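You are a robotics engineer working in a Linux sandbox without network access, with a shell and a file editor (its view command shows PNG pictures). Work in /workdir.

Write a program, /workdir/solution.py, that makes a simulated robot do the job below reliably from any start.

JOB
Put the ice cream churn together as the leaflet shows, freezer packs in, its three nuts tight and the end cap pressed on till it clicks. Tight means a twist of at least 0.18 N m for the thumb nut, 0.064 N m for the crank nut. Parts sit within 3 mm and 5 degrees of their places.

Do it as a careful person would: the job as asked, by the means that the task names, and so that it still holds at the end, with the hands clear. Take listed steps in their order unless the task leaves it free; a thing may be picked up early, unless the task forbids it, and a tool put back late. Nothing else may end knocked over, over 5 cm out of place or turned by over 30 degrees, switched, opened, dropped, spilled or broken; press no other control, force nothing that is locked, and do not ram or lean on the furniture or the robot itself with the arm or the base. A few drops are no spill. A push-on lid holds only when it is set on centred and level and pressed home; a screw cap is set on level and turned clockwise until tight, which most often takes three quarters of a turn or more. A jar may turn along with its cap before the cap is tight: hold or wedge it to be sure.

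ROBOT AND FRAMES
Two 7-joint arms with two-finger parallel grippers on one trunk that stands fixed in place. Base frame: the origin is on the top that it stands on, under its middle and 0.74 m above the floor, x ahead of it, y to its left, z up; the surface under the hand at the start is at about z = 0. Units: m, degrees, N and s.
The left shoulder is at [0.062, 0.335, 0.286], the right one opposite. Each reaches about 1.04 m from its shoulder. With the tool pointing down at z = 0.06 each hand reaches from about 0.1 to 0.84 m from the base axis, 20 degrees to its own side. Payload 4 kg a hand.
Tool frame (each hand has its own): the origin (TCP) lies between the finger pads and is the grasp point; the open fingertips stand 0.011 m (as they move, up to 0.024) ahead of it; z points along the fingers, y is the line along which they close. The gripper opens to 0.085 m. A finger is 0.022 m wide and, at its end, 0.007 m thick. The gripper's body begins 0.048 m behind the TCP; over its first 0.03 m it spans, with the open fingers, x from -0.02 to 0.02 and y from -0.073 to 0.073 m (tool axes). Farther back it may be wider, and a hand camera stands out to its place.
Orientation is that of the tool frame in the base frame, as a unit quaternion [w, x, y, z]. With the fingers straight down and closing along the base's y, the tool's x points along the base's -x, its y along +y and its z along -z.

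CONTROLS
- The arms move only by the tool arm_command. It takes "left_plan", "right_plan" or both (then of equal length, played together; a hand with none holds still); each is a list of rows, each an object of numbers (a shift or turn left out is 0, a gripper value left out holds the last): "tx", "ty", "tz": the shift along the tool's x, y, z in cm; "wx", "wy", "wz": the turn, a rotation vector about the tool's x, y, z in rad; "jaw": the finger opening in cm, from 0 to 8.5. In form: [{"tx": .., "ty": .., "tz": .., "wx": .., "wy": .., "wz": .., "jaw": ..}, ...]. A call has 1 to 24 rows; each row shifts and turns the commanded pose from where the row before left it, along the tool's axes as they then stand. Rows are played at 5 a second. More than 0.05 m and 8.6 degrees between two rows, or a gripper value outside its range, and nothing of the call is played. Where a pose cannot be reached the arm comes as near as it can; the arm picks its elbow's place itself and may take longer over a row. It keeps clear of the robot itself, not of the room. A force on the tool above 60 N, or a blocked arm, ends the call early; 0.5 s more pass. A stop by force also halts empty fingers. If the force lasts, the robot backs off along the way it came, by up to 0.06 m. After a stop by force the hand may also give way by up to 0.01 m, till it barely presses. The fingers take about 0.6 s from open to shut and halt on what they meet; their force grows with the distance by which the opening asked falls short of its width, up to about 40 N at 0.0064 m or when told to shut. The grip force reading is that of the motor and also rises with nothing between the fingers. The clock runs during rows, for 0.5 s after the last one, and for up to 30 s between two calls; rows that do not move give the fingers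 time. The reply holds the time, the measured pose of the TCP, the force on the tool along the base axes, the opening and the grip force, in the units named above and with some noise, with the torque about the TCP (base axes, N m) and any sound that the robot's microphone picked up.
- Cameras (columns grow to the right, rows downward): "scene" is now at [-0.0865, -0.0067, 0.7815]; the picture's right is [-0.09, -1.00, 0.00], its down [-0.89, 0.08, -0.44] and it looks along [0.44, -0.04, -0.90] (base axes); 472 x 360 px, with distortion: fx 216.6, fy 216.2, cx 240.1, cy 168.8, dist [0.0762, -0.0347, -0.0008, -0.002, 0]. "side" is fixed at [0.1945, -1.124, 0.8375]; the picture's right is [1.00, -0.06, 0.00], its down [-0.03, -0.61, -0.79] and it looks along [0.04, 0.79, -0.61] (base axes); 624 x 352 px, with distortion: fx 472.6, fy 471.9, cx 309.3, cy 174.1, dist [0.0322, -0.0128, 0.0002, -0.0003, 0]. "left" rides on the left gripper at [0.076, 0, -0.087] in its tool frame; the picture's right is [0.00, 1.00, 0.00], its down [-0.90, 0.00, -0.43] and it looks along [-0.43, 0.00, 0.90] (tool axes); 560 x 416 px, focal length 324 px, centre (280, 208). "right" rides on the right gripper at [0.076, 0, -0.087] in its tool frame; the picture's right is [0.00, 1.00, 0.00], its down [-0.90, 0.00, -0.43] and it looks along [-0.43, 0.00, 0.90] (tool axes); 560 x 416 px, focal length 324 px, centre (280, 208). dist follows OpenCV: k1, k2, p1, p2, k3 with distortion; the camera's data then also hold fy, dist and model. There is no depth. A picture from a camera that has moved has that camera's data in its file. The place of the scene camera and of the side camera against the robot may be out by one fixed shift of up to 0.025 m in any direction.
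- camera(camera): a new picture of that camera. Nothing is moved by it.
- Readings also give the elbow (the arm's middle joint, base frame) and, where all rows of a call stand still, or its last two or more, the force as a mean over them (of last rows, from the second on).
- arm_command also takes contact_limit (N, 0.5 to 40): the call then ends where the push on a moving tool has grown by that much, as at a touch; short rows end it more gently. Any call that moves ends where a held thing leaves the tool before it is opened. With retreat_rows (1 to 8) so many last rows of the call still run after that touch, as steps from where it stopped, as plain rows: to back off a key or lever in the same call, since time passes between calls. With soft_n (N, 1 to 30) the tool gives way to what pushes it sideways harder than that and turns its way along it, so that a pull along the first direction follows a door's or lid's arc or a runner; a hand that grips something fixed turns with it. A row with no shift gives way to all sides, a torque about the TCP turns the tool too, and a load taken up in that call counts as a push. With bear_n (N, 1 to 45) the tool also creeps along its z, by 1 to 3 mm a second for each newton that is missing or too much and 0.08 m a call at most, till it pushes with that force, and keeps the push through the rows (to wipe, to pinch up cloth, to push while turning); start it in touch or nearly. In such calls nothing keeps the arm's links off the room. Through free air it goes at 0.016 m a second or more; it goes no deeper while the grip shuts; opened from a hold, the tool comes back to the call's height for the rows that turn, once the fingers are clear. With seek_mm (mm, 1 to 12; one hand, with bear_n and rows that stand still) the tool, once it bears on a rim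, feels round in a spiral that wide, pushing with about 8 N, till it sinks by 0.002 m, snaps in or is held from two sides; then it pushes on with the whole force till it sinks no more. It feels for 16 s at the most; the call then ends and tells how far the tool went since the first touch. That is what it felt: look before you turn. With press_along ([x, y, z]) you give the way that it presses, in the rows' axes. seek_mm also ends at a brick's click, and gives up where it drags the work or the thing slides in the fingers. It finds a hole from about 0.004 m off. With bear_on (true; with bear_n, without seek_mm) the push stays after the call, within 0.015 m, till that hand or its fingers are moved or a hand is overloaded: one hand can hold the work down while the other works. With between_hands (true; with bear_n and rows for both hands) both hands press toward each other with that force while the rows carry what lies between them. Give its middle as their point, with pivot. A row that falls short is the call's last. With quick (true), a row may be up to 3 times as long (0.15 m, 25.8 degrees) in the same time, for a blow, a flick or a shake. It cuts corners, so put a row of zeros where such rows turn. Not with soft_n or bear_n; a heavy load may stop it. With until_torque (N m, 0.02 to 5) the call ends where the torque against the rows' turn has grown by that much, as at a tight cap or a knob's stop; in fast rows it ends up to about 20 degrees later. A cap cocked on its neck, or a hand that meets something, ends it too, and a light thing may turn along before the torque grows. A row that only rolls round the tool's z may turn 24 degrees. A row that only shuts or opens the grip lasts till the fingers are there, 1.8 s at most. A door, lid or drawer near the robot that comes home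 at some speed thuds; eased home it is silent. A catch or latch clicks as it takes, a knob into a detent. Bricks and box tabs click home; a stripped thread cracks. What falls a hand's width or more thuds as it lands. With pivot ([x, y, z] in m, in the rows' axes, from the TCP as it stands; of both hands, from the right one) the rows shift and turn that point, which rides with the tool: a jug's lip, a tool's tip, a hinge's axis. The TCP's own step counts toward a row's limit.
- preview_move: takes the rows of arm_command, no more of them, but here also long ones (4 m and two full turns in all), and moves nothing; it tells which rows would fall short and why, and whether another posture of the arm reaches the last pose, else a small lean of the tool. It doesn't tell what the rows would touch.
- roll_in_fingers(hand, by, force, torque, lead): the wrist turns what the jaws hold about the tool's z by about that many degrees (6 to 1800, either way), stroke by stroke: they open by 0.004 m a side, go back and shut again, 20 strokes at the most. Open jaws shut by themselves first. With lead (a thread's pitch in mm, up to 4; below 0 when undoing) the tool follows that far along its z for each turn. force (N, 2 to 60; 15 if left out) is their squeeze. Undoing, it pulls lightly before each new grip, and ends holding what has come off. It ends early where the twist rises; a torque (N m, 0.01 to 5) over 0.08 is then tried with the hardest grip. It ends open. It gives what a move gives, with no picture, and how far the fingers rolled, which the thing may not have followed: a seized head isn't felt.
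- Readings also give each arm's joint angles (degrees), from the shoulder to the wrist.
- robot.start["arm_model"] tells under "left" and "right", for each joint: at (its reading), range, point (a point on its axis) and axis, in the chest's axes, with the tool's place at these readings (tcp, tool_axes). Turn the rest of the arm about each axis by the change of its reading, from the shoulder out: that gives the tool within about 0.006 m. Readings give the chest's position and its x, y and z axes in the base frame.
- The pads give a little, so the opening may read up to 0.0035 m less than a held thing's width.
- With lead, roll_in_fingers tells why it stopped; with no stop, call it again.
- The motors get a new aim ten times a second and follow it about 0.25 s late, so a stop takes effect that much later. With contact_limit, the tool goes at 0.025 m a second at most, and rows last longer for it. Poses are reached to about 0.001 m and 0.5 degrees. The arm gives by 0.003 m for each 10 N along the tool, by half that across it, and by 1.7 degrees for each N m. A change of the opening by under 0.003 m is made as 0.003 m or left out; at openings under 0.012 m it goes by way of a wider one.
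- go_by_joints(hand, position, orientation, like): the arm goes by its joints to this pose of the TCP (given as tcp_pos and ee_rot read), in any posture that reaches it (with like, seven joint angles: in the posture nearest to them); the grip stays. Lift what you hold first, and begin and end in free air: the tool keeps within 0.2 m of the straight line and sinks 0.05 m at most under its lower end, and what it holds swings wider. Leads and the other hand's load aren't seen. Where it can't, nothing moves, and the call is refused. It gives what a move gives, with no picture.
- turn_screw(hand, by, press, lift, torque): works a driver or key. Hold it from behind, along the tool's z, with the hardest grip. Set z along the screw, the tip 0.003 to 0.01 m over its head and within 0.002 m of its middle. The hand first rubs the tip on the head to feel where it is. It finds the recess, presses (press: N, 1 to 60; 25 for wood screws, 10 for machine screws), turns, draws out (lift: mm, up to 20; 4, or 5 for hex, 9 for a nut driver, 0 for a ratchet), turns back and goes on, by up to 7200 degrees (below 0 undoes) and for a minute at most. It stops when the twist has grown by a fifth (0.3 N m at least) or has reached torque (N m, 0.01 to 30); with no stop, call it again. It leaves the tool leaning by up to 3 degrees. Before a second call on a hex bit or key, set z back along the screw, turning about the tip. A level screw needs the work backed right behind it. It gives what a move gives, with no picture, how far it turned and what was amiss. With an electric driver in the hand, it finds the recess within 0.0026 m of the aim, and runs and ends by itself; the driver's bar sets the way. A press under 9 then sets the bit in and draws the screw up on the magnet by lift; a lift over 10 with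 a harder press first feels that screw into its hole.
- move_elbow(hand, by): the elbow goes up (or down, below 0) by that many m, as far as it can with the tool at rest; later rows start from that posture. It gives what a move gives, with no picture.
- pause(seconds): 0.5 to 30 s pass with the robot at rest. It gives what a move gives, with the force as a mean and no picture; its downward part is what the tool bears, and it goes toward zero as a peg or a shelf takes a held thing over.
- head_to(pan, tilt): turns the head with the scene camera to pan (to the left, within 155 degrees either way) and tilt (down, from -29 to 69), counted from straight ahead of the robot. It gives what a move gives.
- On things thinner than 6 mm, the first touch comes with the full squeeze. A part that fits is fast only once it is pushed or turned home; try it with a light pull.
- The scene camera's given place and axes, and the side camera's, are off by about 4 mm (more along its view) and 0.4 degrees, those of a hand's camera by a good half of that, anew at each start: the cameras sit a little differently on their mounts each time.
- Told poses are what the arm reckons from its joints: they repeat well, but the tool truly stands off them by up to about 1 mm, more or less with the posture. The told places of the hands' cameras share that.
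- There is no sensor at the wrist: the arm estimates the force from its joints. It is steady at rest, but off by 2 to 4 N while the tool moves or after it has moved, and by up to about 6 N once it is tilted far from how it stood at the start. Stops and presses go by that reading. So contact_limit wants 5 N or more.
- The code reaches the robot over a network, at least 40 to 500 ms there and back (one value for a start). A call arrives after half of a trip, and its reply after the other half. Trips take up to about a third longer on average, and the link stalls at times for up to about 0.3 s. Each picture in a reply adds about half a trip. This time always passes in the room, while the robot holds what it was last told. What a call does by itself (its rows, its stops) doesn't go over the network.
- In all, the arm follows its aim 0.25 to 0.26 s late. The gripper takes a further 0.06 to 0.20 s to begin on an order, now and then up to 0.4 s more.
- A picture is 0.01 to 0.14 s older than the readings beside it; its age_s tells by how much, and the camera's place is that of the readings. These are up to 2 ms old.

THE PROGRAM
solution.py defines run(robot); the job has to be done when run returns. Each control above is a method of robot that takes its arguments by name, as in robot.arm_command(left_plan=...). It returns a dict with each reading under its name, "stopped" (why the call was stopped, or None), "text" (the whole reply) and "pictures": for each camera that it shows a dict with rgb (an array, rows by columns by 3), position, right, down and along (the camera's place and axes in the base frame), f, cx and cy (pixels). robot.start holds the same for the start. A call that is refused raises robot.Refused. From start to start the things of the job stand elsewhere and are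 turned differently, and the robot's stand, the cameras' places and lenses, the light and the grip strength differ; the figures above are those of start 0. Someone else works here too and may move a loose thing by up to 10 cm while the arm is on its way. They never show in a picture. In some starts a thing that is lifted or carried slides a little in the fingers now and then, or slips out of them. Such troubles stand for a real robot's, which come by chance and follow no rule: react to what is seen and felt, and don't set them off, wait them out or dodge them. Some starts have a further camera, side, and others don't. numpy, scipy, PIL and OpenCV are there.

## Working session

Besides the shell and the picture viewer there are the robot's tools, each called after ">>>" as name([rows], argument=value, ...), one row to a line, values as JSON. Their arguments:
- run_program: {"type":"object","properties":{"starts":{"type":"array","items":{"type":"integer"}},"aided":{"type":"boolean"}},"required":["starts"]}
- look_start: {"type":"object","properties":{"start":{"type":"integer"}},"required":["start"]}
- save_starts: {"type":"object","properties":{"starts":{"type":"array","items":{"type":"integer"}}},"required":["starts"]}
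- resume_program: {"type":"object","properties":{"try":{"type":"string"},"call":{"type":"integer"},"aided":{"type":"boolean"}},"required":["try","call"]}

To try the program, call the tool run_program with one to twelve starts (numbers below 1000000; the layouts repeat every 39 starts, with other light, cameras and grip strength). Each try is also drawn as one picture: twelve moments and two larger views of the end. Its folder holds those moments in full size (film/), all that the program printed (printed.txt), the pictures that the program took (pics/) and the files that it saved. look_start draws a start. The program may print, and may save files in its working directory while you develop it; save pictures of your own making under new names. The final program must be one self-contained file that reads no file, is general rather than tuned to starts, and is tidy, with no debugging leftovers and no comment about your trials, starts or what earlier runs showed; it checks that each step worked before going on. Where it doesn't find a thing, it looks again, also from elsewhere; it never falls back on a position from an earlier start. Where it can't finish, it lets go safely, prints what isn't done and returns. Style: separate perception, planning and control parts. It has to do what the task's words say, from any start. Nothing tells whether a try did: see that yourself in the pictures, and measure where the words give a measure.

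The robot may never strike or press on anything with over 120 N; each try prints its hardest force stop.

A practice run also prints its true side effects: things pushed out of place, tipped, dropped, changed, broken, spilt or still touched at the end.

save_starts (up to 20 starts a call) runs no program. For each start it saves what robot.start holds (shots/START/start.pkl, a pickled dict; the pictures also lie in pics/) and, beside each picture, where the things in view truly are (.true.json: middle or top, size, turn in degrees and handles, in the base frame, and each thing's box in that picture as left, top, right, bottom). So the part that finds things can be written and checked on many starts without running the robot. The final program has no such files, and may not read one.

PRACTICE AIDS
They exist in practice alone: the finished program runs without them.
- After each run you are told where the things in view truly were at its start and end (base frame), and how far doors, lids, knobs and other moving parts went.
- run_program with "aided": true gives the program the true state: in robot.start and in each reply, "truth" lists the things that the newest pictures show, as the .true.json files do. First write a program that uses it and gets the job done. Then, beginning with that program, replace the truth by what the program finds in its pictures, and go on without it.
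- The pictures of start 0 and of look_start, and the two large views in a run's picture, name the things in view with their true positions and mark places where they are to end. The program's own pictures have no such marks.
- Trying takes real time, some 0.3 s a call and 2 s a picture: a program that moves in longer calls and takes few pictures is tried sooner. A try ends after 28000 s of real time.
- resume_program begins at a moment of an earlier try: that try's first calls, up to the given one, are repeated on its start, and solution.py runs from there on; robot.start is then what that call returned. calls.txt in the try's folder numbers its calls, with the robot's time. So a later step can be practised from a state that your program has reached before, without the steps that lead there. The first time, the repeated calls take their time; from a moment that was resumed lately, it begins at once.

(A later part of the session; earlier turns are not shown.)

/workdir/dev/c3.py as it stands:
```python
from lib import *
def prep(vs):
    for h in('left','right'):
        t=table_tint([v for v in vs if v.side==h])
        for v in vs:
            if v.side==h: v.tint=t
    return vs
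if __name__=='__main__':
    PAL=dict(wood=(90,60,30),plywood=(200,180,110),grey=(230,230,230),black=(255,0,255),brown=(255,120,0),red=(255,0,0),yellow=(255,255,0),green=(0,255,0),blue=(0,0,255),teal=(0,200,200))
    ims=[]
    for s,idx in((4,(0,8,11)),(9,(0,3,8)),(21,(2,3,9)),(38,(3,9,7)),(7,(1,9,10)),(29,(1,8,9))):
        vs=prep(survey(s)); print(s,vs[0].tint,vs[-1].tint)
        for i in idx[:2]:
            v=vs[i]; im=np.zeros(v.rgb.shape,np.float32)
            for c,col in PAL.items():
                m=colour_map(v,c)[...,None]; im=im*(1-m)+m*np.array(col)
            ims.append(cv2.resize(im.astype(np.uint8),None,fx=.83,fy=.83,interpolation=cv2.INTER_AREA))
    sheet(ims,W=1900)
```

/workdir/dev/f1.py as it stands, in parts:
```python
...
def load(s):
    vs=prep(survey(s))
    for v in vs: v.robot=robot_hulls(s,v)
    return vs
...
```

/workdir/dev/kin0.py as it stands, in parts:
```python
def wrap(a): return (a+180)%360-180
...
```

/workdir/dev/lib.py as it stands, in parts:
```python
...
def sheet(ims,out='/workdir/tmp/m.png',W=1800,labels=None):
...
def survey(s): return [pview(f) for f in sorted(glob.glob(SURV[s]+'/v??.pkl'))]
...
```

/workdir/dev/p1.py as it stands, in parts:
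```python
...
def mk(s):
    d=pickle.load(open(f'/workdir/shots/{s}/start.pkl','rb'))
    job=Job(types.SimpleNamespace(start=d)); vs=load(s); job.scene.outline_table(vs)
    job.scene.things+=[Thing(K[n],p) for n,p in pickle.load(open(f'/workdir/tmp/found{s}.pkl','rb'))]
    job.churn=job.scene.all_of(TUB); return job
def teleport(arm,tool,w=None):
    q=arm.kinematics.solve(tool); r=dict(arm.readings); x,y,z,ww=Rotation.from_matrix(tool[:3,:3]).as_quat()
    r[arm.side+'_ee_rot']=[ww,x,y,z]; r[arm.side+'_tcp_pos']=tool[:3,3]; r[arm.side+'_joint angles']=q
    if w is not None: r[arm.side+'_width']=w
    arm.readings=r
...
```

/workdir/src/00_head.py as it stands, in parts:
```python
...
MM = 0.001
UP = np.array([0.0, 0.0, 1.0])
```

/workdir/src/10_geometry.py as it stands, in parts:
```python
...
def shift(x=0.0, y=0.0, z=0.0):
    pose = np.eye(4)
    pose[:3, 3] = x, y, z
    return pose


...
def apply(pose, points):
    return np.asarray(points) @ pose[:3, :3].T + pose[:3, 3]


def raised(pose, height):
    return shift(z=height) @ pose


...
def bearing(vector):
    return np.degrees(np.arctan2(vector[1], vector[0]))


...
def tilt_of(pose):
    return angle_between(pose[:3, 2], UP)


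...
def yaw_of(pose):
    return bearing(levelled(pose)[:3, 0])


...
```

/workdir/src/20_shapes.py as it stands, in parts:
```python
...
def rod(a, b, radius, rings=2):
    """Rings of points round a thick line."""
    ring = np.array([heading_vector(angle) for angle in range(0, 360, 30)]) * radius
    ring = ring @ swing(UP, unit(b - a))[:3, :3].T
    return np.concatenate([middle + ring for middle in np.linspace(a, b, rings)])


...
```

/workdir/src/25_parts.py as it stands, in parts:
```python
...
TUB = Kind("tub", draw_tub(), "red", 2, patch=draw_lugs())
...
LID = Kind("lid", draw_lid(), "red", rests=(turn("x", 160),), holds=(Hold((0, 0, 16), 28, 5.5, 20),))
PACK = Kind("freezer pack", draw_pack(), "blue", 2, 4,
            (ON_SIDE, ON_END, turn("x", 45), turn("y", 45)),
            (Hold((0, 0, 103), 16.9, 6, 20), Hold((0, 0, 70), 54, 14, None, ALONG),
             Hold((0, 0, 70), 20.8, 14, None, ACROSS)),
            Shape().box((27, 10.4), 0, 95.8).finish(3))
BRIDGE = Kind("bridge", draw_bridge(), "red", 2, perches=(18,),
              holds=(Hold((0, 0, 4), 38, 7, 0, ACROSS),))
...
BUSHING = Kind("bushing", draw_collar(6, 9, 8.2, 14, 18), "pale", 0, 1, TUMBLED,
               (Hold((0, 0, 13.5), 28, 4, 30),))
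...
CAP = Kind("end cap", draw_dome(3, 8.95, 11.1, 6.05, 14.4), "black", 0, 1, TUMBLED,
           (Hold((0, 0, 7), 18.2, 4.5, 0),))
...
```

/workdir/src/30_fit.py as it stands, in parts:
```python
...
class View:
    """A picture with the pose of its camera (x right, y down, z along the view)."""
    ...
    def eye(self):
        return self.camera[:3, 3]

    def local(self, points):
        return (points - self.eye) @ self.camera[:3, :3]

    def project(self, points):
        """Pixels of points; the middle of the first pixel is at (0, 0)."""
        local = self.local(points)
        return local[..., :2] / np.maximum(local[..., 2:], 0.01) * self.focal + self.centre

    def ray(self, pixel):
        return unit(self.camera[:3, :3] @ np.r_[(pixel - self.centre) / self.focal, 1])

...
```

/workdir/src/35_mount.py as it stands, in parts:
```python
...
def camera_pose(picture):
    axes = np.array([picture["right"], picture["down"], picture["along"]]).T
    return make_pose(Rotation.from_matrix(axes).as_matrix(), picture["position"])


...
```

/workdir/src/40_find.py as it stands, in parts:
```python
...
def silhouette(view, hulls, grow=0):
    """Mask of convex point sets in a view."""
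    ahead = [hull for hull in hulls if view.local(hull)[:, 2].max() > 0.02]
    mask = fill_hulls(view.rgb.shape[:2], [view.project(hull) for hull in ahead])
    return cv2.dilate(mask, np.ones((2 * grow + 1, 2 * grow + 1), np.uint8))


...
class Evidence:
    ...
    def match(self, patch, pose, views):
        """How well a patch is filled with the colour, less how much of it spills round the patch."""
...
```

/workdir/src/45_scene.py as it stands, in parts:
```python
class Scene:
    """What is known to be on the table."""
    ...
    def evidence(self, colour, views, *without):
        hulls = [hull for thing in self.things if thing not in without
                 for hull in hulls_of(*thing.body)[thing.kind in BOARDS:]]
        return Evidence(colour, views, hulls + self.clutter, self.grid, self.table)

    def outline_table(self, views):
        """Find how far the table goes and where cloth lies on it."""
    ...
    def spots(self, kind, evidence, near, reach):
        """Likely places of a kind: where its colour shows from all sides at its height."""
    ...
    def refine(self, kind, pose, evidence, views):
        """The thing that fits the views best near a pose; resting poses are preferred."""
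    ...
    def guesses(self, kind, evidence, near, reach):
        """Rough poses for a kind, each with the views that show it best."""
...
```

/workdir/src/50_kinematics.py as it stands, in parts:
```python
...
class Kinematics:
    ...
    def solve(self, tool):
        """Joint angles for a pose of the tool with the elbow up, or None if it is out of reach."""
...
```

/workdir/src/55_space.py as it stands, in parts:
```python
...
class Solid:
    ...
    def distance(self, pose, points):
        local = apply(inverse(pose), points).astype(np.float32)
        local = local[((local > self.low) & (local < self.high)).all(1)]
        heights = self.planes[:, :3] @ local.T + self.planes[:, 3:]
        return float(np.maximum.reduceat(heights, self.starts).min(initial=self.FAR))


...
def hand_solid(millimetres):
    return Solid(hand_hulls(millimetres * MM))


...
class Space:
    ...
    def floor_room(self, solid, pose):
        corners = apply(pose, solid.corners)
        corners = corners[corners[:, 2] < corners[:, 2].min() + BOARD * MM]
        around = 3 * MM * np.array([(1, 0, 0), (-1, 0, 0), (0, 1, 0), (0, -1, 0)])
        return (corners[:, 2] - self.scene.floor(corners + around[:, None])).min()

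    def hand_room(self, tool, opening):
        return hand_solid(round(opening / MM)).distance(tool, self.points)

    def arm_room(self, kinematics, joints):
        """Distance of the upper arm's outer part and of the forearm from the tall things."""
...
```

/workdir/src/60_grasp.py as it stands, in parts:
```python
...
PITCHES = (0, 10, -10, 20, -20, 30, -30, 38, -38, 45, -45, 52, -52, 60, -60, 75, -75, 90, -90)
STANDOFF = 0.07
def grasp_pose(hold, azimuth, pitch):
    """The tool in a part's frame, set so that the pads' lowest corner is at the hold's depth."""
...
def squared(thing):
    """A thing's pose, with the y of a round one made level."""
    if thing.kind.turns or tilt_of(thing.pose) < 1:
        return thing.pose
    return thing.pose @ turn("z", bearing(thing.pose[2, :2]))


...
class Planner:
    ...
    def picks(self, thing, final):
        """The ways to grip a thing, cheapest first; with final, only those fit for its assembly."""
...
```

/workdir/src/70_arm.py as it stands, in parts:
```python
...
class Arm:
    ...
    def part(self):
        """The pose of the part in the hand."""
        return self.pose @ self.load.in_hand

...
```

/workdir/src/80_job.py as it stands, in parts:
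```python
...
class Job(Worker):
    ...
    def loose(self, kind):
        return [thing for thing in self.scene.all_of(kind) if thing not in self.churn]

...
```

View /workdir/tmp/m.png

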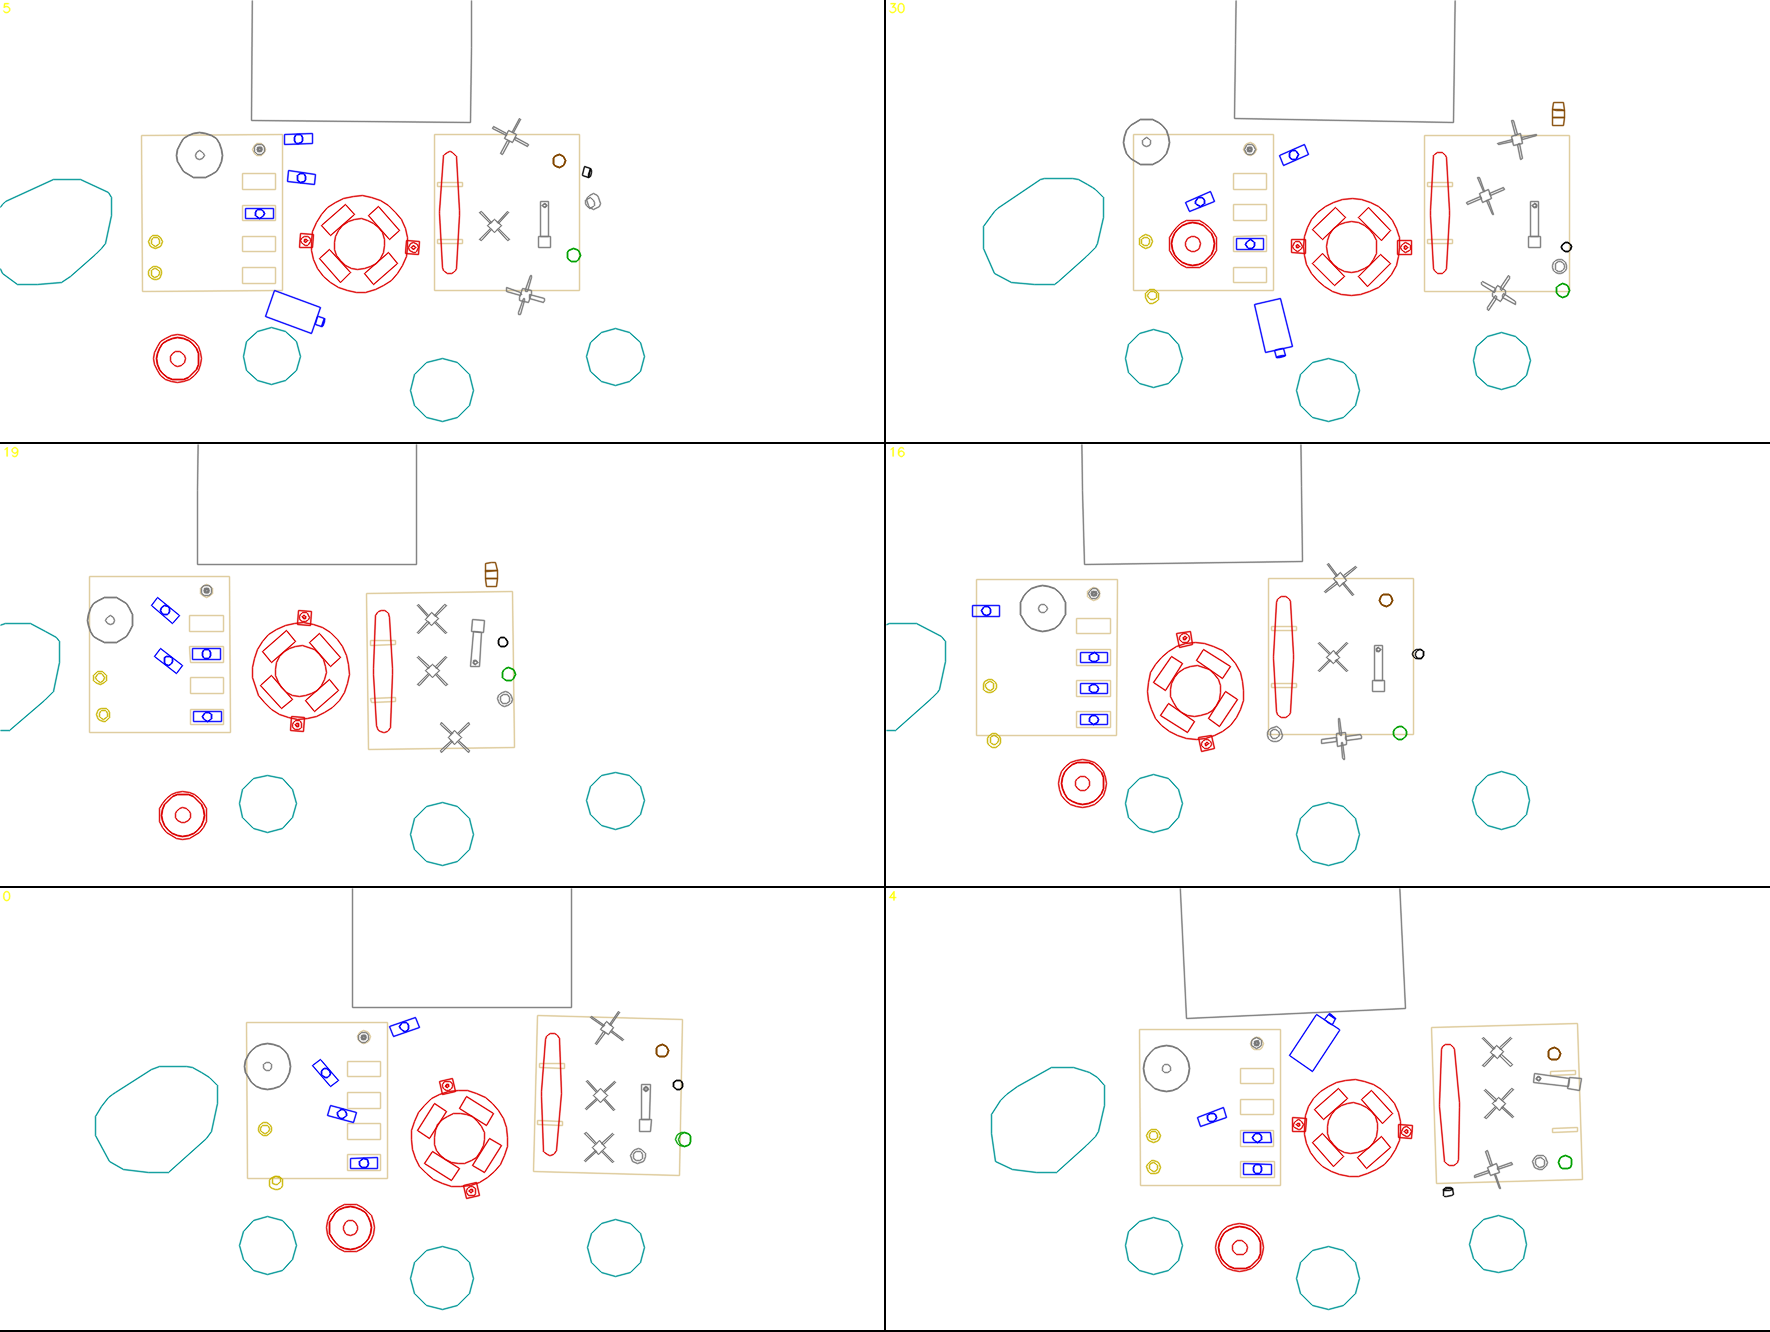

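```bash
cd /workdir/dev; export OMP_NUM_THREADS=1 OPENBLAS_NUM_THREADS=1; cat > why.py <<'E'
from p1 import *
def why(job,thing,show=40):
    pl=job.planner; part=squared(thing); own=apply(part,thing.kind.shape.fine); n=0
    for arm in job.arms:
        space=pl.space(arm,apply(part,np.array(thing.kind.holds[0].point)*MM),[thing])
        for hi,hold in enumerate(thing.kind.holds):
            for az,pitch in itertools.product(hold.azimuths,PITCHES):
                tool=part@grasp_pose(hold,az,pitch); slope=180-tilt_of(tool)
                if slope>62 or abs(tool[2,1])>.2: continue
                qs=[arm.kinematics.solve(p) for p in(tool,tool@shift(z=-STANDOFF),raised(tool,.08))]
                if qs[0] is None: continue
                if abs(wrap(bearing(tool[:3,0])-bearing(tool[:3,3]-arm.kinematics.shoulder)))>400: continue
                fl=space.floor_room(hand_solid(round(hold.width)),tool); tool=raised(tool,max(.0012-fl,0))
                print(arm.side,hi,az,pitch,f'slope {slope:.0f}',[q is not None for q in qs],f'arm {space.arm_room(arm.kinematics,qs[0])*1000:.0f} floor {fl*1000:.1f}','hand',[round(space.hand_room(tool@shift(z=-b),(hold.width+8)*MM)*1000) for b in(0,.02,.045,.07)],'own',round(hand_solid(round(hold.width+8)).distance(tool,own)*1000))
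                n+=1
                if n>show: return
if __name__=='__main__':
  for s,k in((5,PACK),(30,PACK),(5,CAP),(19,BRIDGE)):
    job=mk(s)
    for a in job.arms: teleport(a,a.parking)
    t=max(job.loose(k),key=lambda t:tilt_of(t.pose))
    for o in job.loose(k)+job.loose(BUSHING)+job.loose(LID):
        if o is not t: job.scene.things.remove(o)
    print(s,k.name,len(job.planner.picks(t,False))); why(job,t,24)
E
python why.py
```

```text
5 freezer pack 0
left 0 180 30 slope 60 [True, True, True] arm -43 floor -31.9 hand [-42, -45, -45, -45] own 9
left 0 180 38 slope 52 [True, True, True] arm -49 floor -13.3 hand [-42, -42, -46, -49] own 4
left 0 180 45 slope 45 [True, True, True] arm -53 floor -4.4 hand [-42, -42, -42, -42] own 1
left 0 180 52 slope 38 [True, True, True] arm -44 floor -3.9 hand [-39, -42, -42, -42] own 2
left 1 180 30 slope 60 [True, True, True] arm -53 floor -33.9 hand [-41, -41, -41, -43] own 9
left 1 180 38 slope 52 [True, True, True] arm -53 floor -15.8 hand [-41, -41, -41, -41] own 4
left 1 180 45 slope 45 [True, True, True] arm -47 floor -4.4 hand [-24, -38, -40, -40] own 4
right 0 0 -30 slope 60 [True, False, True] arm -44 floor -4.7 hand [-42, -48, -48, -48] own 2
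right 0 0 -38 slope 52 [True, True, True] arm -46 floor -4.7 hand [-42, -42, -42, -44] own 1
right 0 0 -45 slope 45 [True, True, True] arm -51 floor -4.4 hand [-42, -42, -42, -42] own 1
right 0 0 -52 slope 38 [True, True, True] arm -52 floor -3.9 hand [-39, -42, -42, -42] own 2
right 0 0 -60 slope 30 [True, True, True] arm -42 floor -3.0 hand [-10, -21, -27, -32] own 1
right 0 0 -75 slope 15 [True, True, True] arm -25 floor -0.9 hand [2, 2, 5, 9] own 2
right 0 0 -90 slope 0 [True, True, True] arm -12 floor 1.6 hand [-11, -11, -11, -11] own 2
right 0 180 60 slope 30 [True, True, True] arm -42 floor -3.0 hand [-10, -21, -27, -32] own 1
right 0 180 75 slope 15 [True, True, True] arm -25 floor -0.9 hand [7, 4, 13, 22] own 2
right 1 0 -30 slope 60 [True, True, True] arm -53 floor -4.7 hand [-43, -43, -43, -48] own 4
right 1 0 -38 slope 52 [True, True, True] arm -52 floor -4.7 hand [-42, -42, -42, -42] own 4
right 1 0 -45 slope 45 [True, True, True] arm -48 floor -4.4 hand [-24, -38, -40, -40] own 4
right 1 0 -52 slope 38 [True, True, True] arm -41 floor -3.9 hand [-10, -13, -26, -39] own 4
right 1 0 -60 slope 30 [True, True, True] arm -32 floor -3.0 hand [0, 4, 2, -5] own 4
right 1 0 -75 slope 15 [True, True, True] arm -18 floor -0.9 hand [-11, -11, -10, -2] own 4
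right 1 0 -90 slope 0 [True, True, True] arm -11 floor 1.6 hand [-11, -11, -11, -11] own 4
right 1 180 60 slope 30 [True, True, True] arm -32 floor -3.0 hand [0, 4, 2, -5] own 4
right 1 180 75 slope 15 [True, True, True] arm -18 floor -0.9 hand [-5, -1, 3, 6] own 4
30 freezer pack 0
left 0 0 -75 slope 16 [True, True, True] arm -34 floor -0.9 hand [-35, -35, -35, -34] own 2
left 0 180 38 slope 53 [True, False, True] arm 46 floor -14.3 hand [-24, -21, -11, -6] own 4
left 0 180 45 slope 46 [True, False, True] arm 37 floor -4.4 hand [-25, -25, -17, -10] own 1
left 0 180 52 slope 39 [True, True, True] arm 21 floor -3.9 hand [-25, -25, -20, -17] own 2
left 0 180 60 slope 31 [True, True, True] arm -4 floor -3.0 hand [-32, -30, -25, -25] own 1
left 0 180 75 slope 16 [True, True, True] arm -34 floor -0.9 hand [-35, -35, -35, -34] own 2
left 1 180 30 slope 61 [True, False, True] arm 41 floor -34.5 hand [-25, -23, -23, -11] own 9
left 1 180 38 slope 53 [True, False, True] arm 27 floor -16.4 hand [-26, -26, -25, -20] own 4
left 1 180 45 slope 46 [True, True, True] arm 12 floor -4.1 hand [-34, -25, -24, -24] own 4
left 1 180 52 slope 39 [True, True, True] arm -9 floor -3.5 hand [-34, -34, -32, -24] own 4
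left 1 180 60 slope 31 [True, True, True] arm -27 floor -2.7 hand [-35, -35, -35, -35] own 4
right 0 0 -38 slope 53 [True, False, True] arm 24 floor -4.7 hand [-26, -18, -15, -10] own 1
right 0 0 -45 slope 46 [True, True, True] arm 7 floor -4.4 hand [-25, -25, -18, -15] own 1
right 0 0 -52 slope 39 [True, True, True] arm -15 floor -3.9 hand [-25, -25, -20, -18] own 2
right 0 0 -60 slope 31 [True, True, True] arm -43 floor -3.0 hand [-32, -30, -25, -25] own 1
right 0 0 -75 slope 16 [True, True, True] arm -50 floor -0.9 hand [-35, -35, -35, -34] own 2
right 0 0 -90 slope 1 [True, True, True] arm -49 floor 1.6 hand [0, 0, 0, 0] own 2
right 0 180 30 slope 61 [True, False, True] arm 40 floor -32.9 hand [-20, -13, -7, -5] own 9
right 0 180 38 slope 53 [True, False, True] arm 24 floor -14.3 hand [-24, -21, -11, -6] own 4
right 0 180 45 slope 46 [True, True, True] arm 7 floor -4.4 hand [-25, -25, -17, -10] own 1
right 0 180 52 slope 39 [True, True, True] arm -15 floor -3.9 hand [-25, -25, -20, -17] own 2
right 0 180 60 slope 31 [True, True, True] arm -43 floor -3.0 hand [-32, -30, -25, -25] own 1
right 0 180 75 slope 16 [True, True, True] arm -50 floor -0.9 hand [-35, -35, -35, -34] own 2
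right 0 180 90 slope 1 [True, True, True] arm -49 floor 1.6 hand [-19, -20, -20, -18] own 2
right 1 0 -38 slope 53 [True, True, True] arm -7 floor -4.3 hand [-25, -24, -24, -21] own 4
5 end cap 12
left 0 90 90 slope 1 [True, False, False] arm 52 floor 0.6 hand [30, 30, 30, 30] own 4
left 0 270 -90 slope 1 [True, False, False] arm 52 floor 0.6 hand [30, 30, 30, 30] own 4
right 0 90 30 slope 61 [True, True, True] arm 47 floor -34.0 hand [30, 30, 30, 30] own 10
right 0 90 38 slope 53 [True, True, True] arm 46 floor -15.5 hand [30, 30, 30, 30] own 5
right 0 90 45 slope 46 [True, True, True] arm 45 floor -5.3 hand [30, 30, 30, 30] own 4
right 0 90 52 slope 39 [True, True, True] arm 46 floor -4.8 hand [30, 30, 30, 30] own 4
right 0 90 60 slope 31 [True, True, True] arm 49 floor -4.0 hand [30, 30, 30, 30] own 4
right 0 90 75 slope 16 [True, True, True] arm 51 floor -1.9 hand [30, 30, 30, 30] own 4
right 0 90 90 slope 1 [True, True, True] arm 51 floor 0.6 hand [30, 30, 30, 30] own 4
right 0 270 -60 slope 31 [True, True, True] arm 49 floor -4.0 hand [30, 30, 30, 30] own 4
right 0 270 -75 slope 16 [True, True, True] arm 51 floor -1.9 hand [30, 30, 30, 30] own 4
right 0 270 -90 slope 1 [True, True, True] arm 51 floor 0.6 hand [30, 30, 30, 30] own 4
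19 bridge 13
left 0 90 0 slope 0 [True, True, True] arm 54 floor 7.0 hand [-3, 0, 6, 12] own 4
left 0 90 10 slope 10 [True, True, True] arm 51 floor 7.0 hand [-2, 0, 6, 12] own 4
left 0 90 -10 slope 10 [True, True, True] arm 55 floor 7.0 hand [-1, 0, 6, 12] own 4
left 0 90 20 slope 20 [True, True, True] arm 48 floor 7.0 hand [-1, 2, 7, 13] own 4
left 0 90 -20 slope 20 [True, True, True] arm 53 floor 7.0 hand [2, 3, 8, 13] own 4
left 0 90 30 slope 30 [True, True, True] arm 46 floor 7.0 hand [3, 5, 11, 15] own 4
left 0 90 38 slope 38 [True, True, True] arm 46 floor 7.0 hand [6, 10, 15, 18] own 4
left 0 270 0 slope 0 [True, True, True] arm 54 floor 7.0 hand [-3, 0, 6, 12] own 4
left 0 270 10 slope 10 [True, True, True] arm 55 floor 7.0 hand [-1, 0, 6, 12] own 4
left 0 270 -10 slope 10 [True, True, True] arm 51 floor 7.0 hand [-2, 0, 6, 12] own 4
left 0 270 20 slope 20 [True, True, True] arm 53 floor 7.0 hand [2, 3, 8, 13] own 4
left 0 270 -20 slope 20 [True, True, True] arm 48 floor 7.0 hand [-1, 2, 7, 13] own 4
left 0 270 -30 slope 30 [True, True, True] arm 46 floor 7.0 hand [3, 5, 11, 15] own 4
left 0 270 -38 slope 38 [True, True, True] arm 46 floor 7.0 hand [6, 10, 15, 18] own 4
left 0 270 -45 slope 45 [True, True, True] arm 46 floor 7.0 hand [10, 13, 17, 23] own 4
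left 0 270 -52 slope 52 [True, True, True] arm 12 floor -2.4 hand [1, -3, -10, -10] own 2
left 0 270 -60 slope 60 [True, True, True] arm -18 floor -20.7 hand [-22, -29, -39, -45] own 2
right 0 90 0 slope 0 [True, True, True] arm 47 floor 7.0 hand [-3, 0, 6, 12] own 4
right 0 90 10 slope 10 [True, True, True] arm 46 floor 7.0 hand [-2, 0, 6, 12] own 4
right 0 90 -10 slope 10 [True, True, True] arm 48 floor 7.0 hand [-1, 0, 6, 12] own 4
right 0 90 20 slope 20 [True, True, True] arm 46 floor 7.0 hand [-1, 2, 7, 13] own 4
right 0 90 -20 slope 20 [True, True, True] arm 47 floor 7.0 hand [2, 3, 8, 13] own 4
right 0 90 30 slope 30 [True, True, True] arm 48 floor 7.0 hand [3, 5, 11, 15] own 4
right 0 90 -30 slope 30 [True, True, True] arm 13 floor 7.0 hand [3, 8, 11, 16] own 4
right 0 90 38 slope 38 [True, True, True] arm 50 floor 7.0 hand [6, 10, 15, 18] own 4
```

```bash
cd /workdir/dev; export OMP_NUM_THREADS=1 OPENBLAS_NUM_THREADS=1; python -c "
from f1 import *
ims=[]
for s,idx in((5,(0,3,11)),(30,(0,11,8))):
    vs=survey(s)
    for i in idx:
        v=vs[i]; im=v.rgb.copy()
        for c,r,zs in(((0,0),.06,(0,)),((0,0),.03,(0,.1,.2,.3)),((.062,.335),.046,(0,.1,.2)),((.062,-.335),.046,(0,.1,.2))):
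            for z in zs:
                P=np.array([[c[0]+r*np.cos(t),c[1]+r*np.sin(t),z] for t in np.linspace(0,6.28,60)])
                if v.local(P)[:,2].min()>.02:
                    for u in v.project(P): cv2.circle(im,tuple(u.round().astype(int)),0,(0,255,0),-1)
        ims.append(im)
ims.append(np.array(Image.open('/workdir/start0/pics/000_side.png').convert('RGB')))
sheet(ims)
"
```

```text
(no output)
```

View /workdir/tmp/m.png

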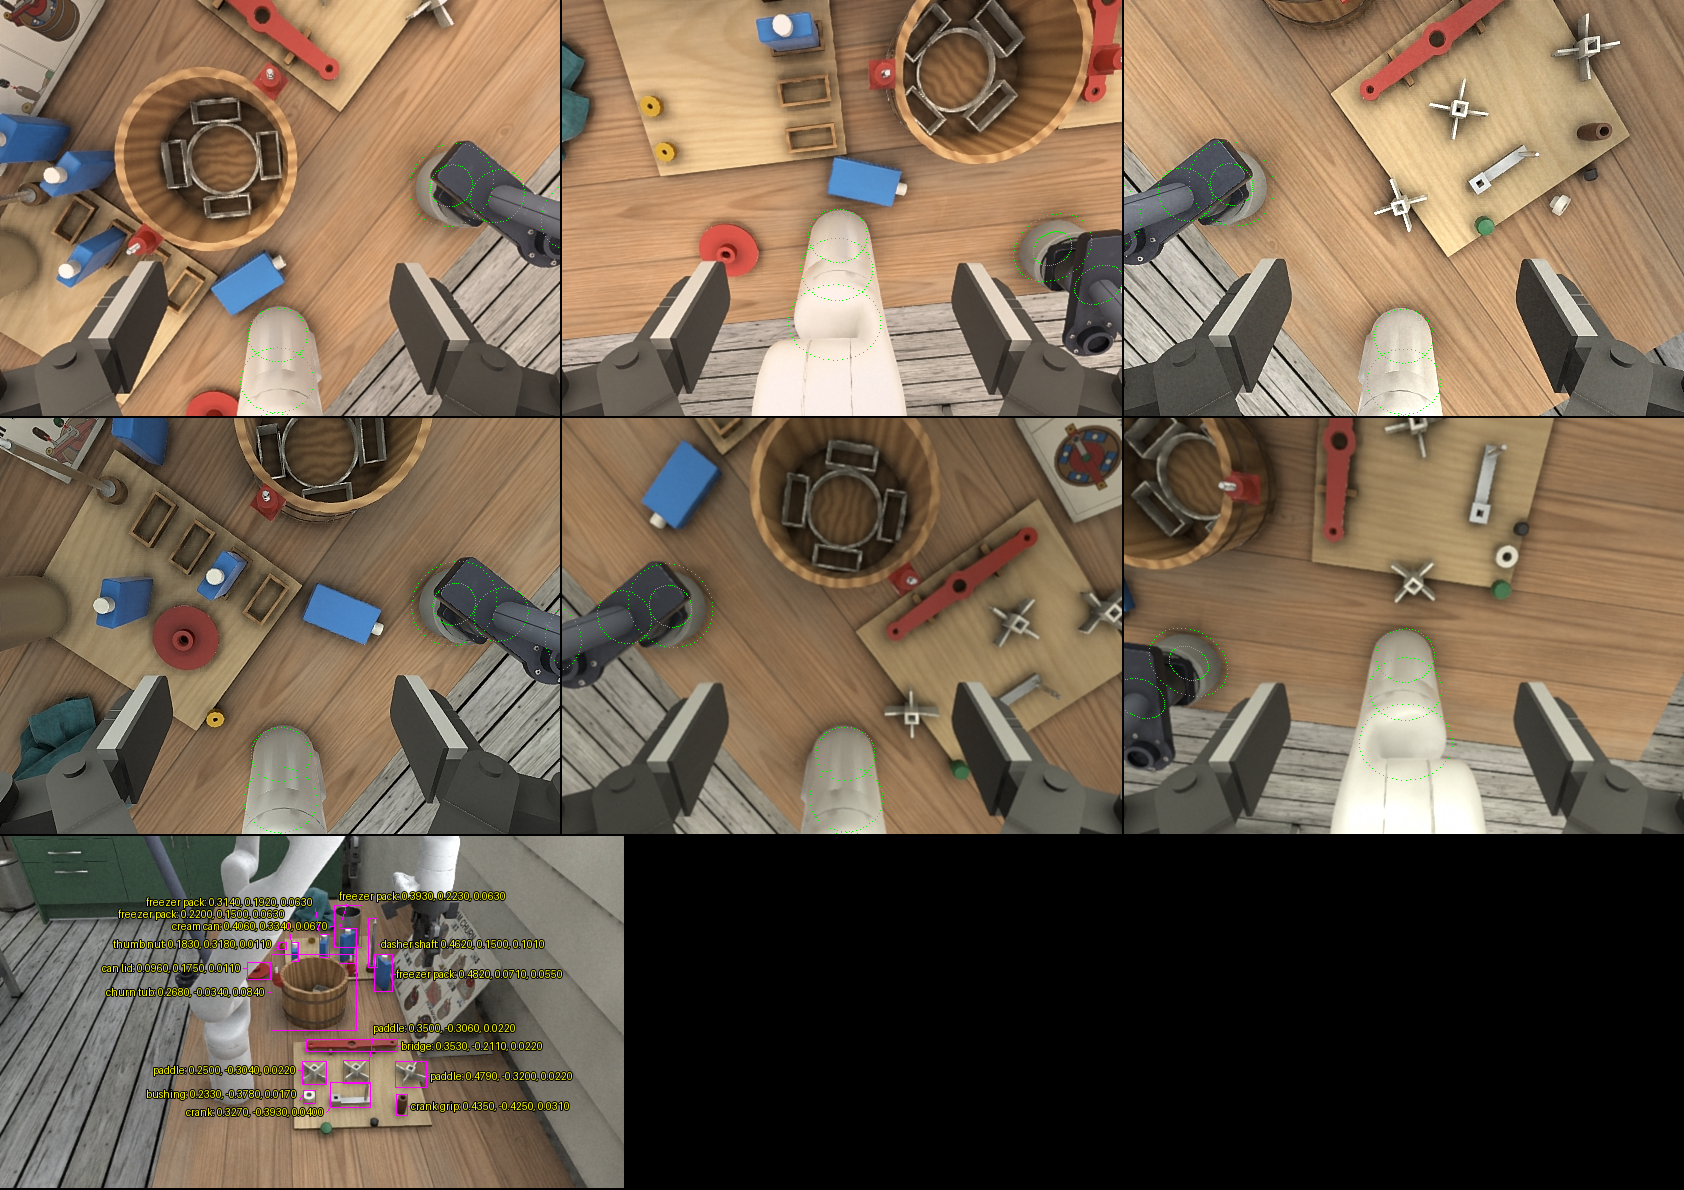

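```bash
cd /workdir/dev; export OMP_NUM_THREADS=1 OPENBLAS_NUM_THREADS=1; python -c "
from f1 import *
vs=survey(30); v5=survey(5)
def tri(obs):
    A=np.zeros((3,3));b=np.zeros(3)
    for v,p in obs:
        r=v.ray(np.array(p,float)); M=np.eye(3)-np.outer(r,r); A+=M;b+=M@v.eye
    return np.linalg.solve(A,b)
print('block top front',tri([(vs[0],(455,152)),(vs[11],(113,155))]))
print('round cap',tri([(v5[3],(536,345)),(vs[8],(18,335))]))
ims=[]
H=[rod(np.zeros(3),.14*UP,.055),rod(np.array([0,0,.08]),np.array([-.09,0,.42]),.045),rod(np.array([-.09,0,.4]),np.array([-.09,0,.9]),.07)]
for v in (vs[0],vs[11],v5[3],vs[8],vs[1],vs[10]):
    im=v.rgb.copy()
    for h in H:
        m=silhouette(v,[h]); cv2.drawContours(im,cv2.findContours(m,0,1)[0],-1,(0,255,0),1)
    ims.append(im)
d=pickle.load(open('/workdir/shots/0/start.pkl','rb'))['pictures']['side']; v=View(d['rgb'],camera_pose(d),d['f'],(d['cx'],d['cy'])); im=v.rgb.copy()
for h in H:
    m=silhouette(v,[h]); cv2.drawContours(im,cv2.findContours(m,0,1)[0],-1,(0,255,0),1)
sheet([cv2.resize(i,None,fx=.7,fy=.7) for i in ims]+[im],W=1250)
"
```

```text
block top front [ 0.0833 -0.0021  0.1166]
round cap [-0.0813 -0.0004  0.1138]
```

View /workdir/tmp/m.png

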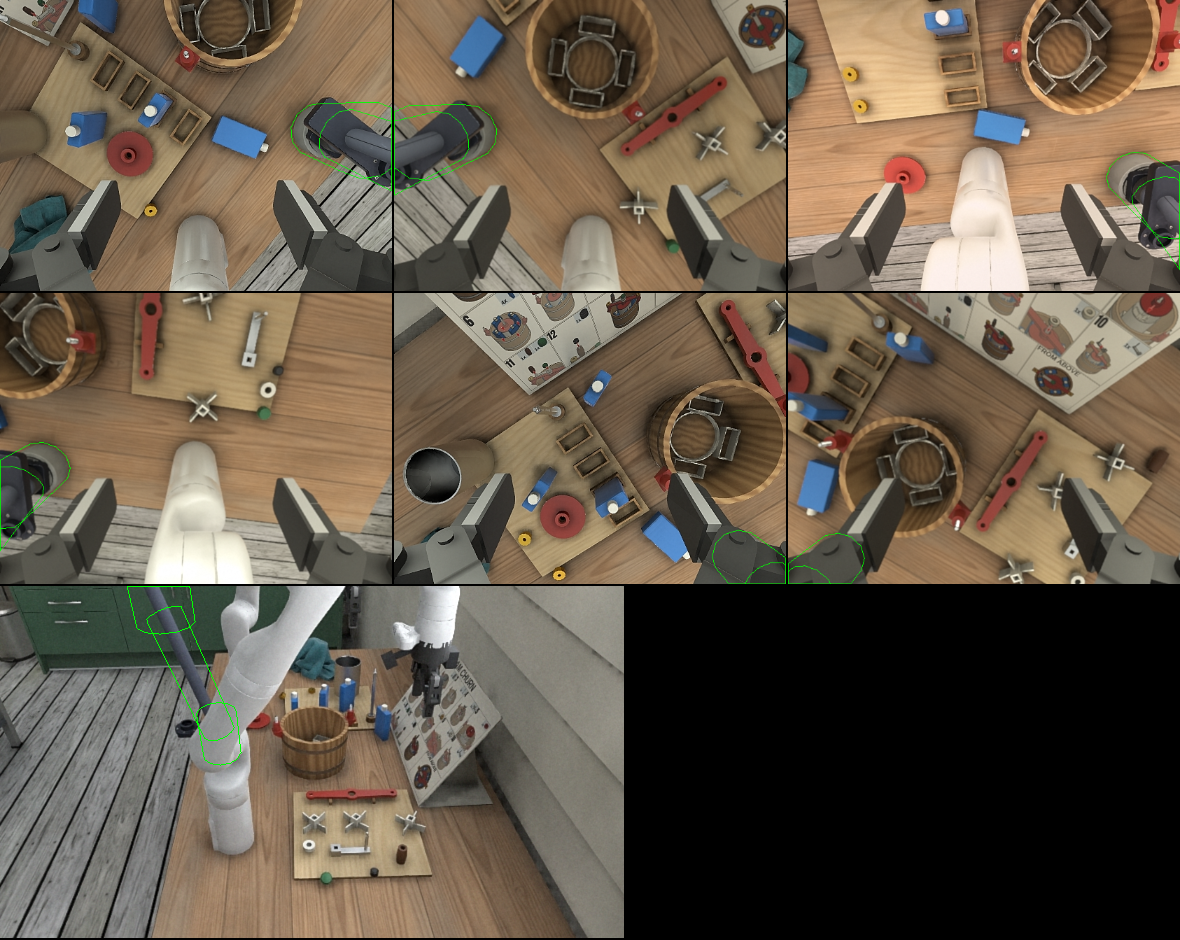

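```bash
cd /workdir/dev; export OMP_NUM_THREADS=1 OPENBLAS_NUM_THREADS=1; cat > d1.py <<'E'
from f1 import *
for s in (29,0,4,30,38,21,9):
    vs=load(s); sc=Scene(); sc.outline_table(vs); ev=sc.evidence('red',vs)
    x=[x for x in ALLT[s] if x['name']=='churn tub'][0]
    print(s,np.round(x['centre'],3),x['yaw'],len(vs),'spots',[p.round(2).tolist() for p in sc.spots(TUB,ev,None,0)])
    for pose,seen in sc.guesses(TUB,ev,None,0):
        t=sc.refine(TUB,pose,ev,seen); print('   ',pose[:2,3].round(3),round(yaw_of(pose)),f'{ev.match(TUB.patch,pose,seen):.2f}','->',t.pose[:2,3].round(3),round(t.score,2),end='')
    print()
E
python d1.py
```

```text
29 [ 0.253 -0.06   0.084] -4.0 12 spots [[0.36, -0.07, 0.14], [0.15, -0.05, 0.14], [0.28, 0.29, 0.14], [0.45, -0.25, 0.14], [0.34, -0.18, 0.14]]
    [ 0.056 -0.01 ] 156 0.68 -> [ 0.053 -0.014] 0.47    [ 0.052 -0.034] 168 0.43 -> [ 0.047 -0.032] 0.5
0 [ 0.268 -0.034  0.084] 13.0 12 spots [[0.17, -0.06, 0.14], [0.37, -0.01, 0.14], [0.34, -0.18, 0.14], [0.13, 0.3, 0.14], [0.14, 0.18, 0.14]]
    [ 0.274 -0.032] 12 0.49 -> [ 0.268 -0.033] 0.8    [0.036 0.34 ] 150 0.38 -> [0.018 0.351] 0.03    [ 0.256 -0.123] 144 0.38 -> [ 0.248 -0.126] 0.32    [0.048 0.356] 138 0.37 -> [0.064 0.347] 0.3
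4 [ 0.288 -0.046  0.084] -94.0 12 spots [[0.28, -0.15, 0.14], [0.29, 0.06, 0.14], [0.1, 0.12, 0.14], [0.11, 0.23, 0.14], [0.28, -0.27, 0.14]]
    [ 0.204 -0.223] 42 0.55 -> [ 0.204 -0.221] 0.37    [ 0.364 -0.211] 144 0.55 -> [ 0.367 -0.201] 0.28    [ 0.293 -0.05 ] 84 0.48 -> [ 0.288 -0.047] 0.76    [0.196 0.091] 162 0.42 -> [0.2   0.089] 0.35    [ 0.285 -0.05 ] 90 0.38 -> [ 0.288 -0.047] 0.76
30 [ 0.275 -0.045  0.084] -91.0 12 spots [[0.27, 0.06, 0.14], [0.27, -0.15, 0.14], [0.35, -0.19, 0.14], [0.29, 0.21, 0.14], [0.37, -0.3, 0.14]]
    [ 0.275 -0.047] 90 0.74 -> [ 0.275 -0.045] 0.8    [0.277 0.162] 90 0.47 -> [0.28  0.159] 0.32
38 [ 0.271 -0.042  0.084] -84.0 12 spots [[0.26, 0.06, 0.14], [0.34, -0.19, 0.14], [0.28, -0.14, 0.14], [0.2, 0.23, 0.14], [0.24, 0.29, 0.14]]
    [ 0.27  -0.044] 96 0.71 -> [ 0.27  -0.042] 0.74    [0.236 0.164] 102 0.47 -> [0.235 0.162] 0.37    [ 0.271 -0.037] 96 0.47 -> [ 0.27  -0.042] 0.74
21 [ 0.299 -0.034  0.084] -93.0 12 spots [[0.3, 0.07, 0.14], [0.29, -0.14, 0.14], [0.35, -0.19, 0.14], [0.19, 0.23, 0.14], [0.57, 0.12, 0.14]]
    [0.272 0.17 ] 108 0.39 -> [0.281 0.171] 0.21    [0.264 0.17 ] 114 0.39 -> [0.255 0.192] 0.03    [ 0.305 -0.028] 90 0.33 -> [ 0.3   -0.034] 0.73    [ 0.297 -0.028] 84 0.31 -> [ 0.3   -0.034] 0.73    [ 0.305 -0.039] 84 0.31 -> [ 0.3   -0.034] 0.73    [ 0.297 -0.039] 90 0.28 -> [ 0.3   -0.034] 0.73
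9 [ 0.247 -0.052  0.084] 174.0 12 spots [[0.15, -0.04, 0.14], [0.35, -0.06, 0.14], [0.34, -0.19, 0.14], [0.13, 0.3, 0.14], [0.13, 0.21, 0.14]]
    [ 0.25  -0.051] 174 0.61 -> [ 0.247 -0.052] 0.78    [0.038 0.255] 30 0.43 -> [0.047 0.238] 0.29    [ 0.438 -0.111] 150 0.37 -> [ 0.441 -0.112] 0.38
```

```bash
cd /workdir; grep -h -i -E "click|sound|thud|crack|bear_n|twist|left the" runs/01[12]_*/log.txt | sed -E 's/(left|right) joints allow a turn about the tool.s z of: \[[^]]*\]\|?//' | cut -c1-330 | head -20; grep -h -A3 -E "^insert True" runs/011_start9/log.txt | grep -E "^(insert|press|seek)" | head -30; grep -h "joints allow" runs/012_start12/log.txt | head -2 | cut -c1-400
```

```text
  # 59 arm_command {'bear_n': 10, 'seek_mm': 4} None the left tool went since the first touch: [-0.0007, 0.0001, -0.0007]
  # 77 arm_command {'bear_n': 10, 'seek_mm': 4} None the left tool went since the first touch: [0.0002, 0.0004, -0.0005]
  # 60 arm_command {'bear_n': 10, 'seek_mm': 4} None the left tool went since the first touch: [-0.0042, 0.0038, 0.0001]
  # 79 arm_command {'bear_n': 10, 'seek_mm': 4} None the left tool went since the first touch: [0.0004, -0.0005, -0.0011]
  # 160 arm_command {'bear_n': 10, 'seek_mm': 4} None the right tool went since the first touch: [0.0027, -0.0023, -0.0031]
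  # 161 arm_command {'bear_n': 25} None 
  # 182 arm_command {'bear_n': 10, 'seek_mm': 4} None the right tool went since the first touch: [0.001, -0.0035, -0.0014]
  # 202 arm_command {'bear_n': 10, 'seek_mm': 4} None the right tool went since the first touch: [-0.0003, -0.0003, -0.0001]
  # 222 arm_command {'bear_n': 10, 'seek_mm': 4} None the right tool went since the first touch: [-0.0027, -0.0032, -0.0015]
  # 165 roll_in_fingers {'hand': 'left', 'by': 360, 'lead': 1.0, 'force': 15, 'torque': 0.25} the twist at the wrist rose to the torque asked for fingers rolled: 2.0|strokes: 2|stopped: the twist at the wrist rose to the torque asked for
  # 211 roll_in_fingers {'hand': 'left', 'by': 360, 'lead': 1.0, 'force': 15, 'torque': 0.25} the twist at the wrist rose to the torque asked for fingers rolled: 2.0|strokes: 2|stopped: the twist at the wrist rose to the torque asked for
  # 349 arm_command {} None heard: thud
  # 146 roll_in_fingers {'hand': 'left', 'by': 360, 'lead': 1.0, 'force': 15, 'torque': 0.25} the twist at the wrist rose to the torque asked for fingers rolled: 139.0|strokes: 4|stopped: the twist at the wrist rose to the torque asked for
  # 192 roll_in_fingers {'hand': 'left', 'by': 360, 'lead': 1.0, 'force': 15, 'torque': 0.25} the twist at the wrist rose to the torque asked for fingers rolled: 259.0|strokes: 4|stopped: the twist at the wrist rose to the torque asked for
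  # 109 arm_command {} stopped in row 5 (left hand): the held thing left the tool; the commanded pose is now the measured one stopped in row 5 (left hand): the held thing left the tool; the commanded pose is now the measured one
<run_path>.Trouble: the left arm was stopped: stopped in row 5 (left hand): the held thing left the tool; the commanded pose is now the measured one
insert True [0.50 -0.26 4.22] [-0.09 0.06 -0.00]
seek [-1.09 -0.16 3.91]
insert True [0.10 -0.23 6.37] [-0.00 -0.02 -0.22]
seek [0.60 -0.73 4.97]
insert True [0.75 0.45 5.96] [-0.08 -0.01 0.00]
seek [3.24 -0.89 2.99]
insert True [0.54 -0.38 3.30] [0.24 -0.13 -0.02]
seek [2.38 -2.23 1.50]
insert True [0.03 0.91 3.78] [0.18 -0.31 0.11]
seek [-0.67 0.50 3.67]
insert True [-0.34 -0.21 4.18] [0.38 0.01 -0.11]
seek [-2.51 -2.71 2.78]
```

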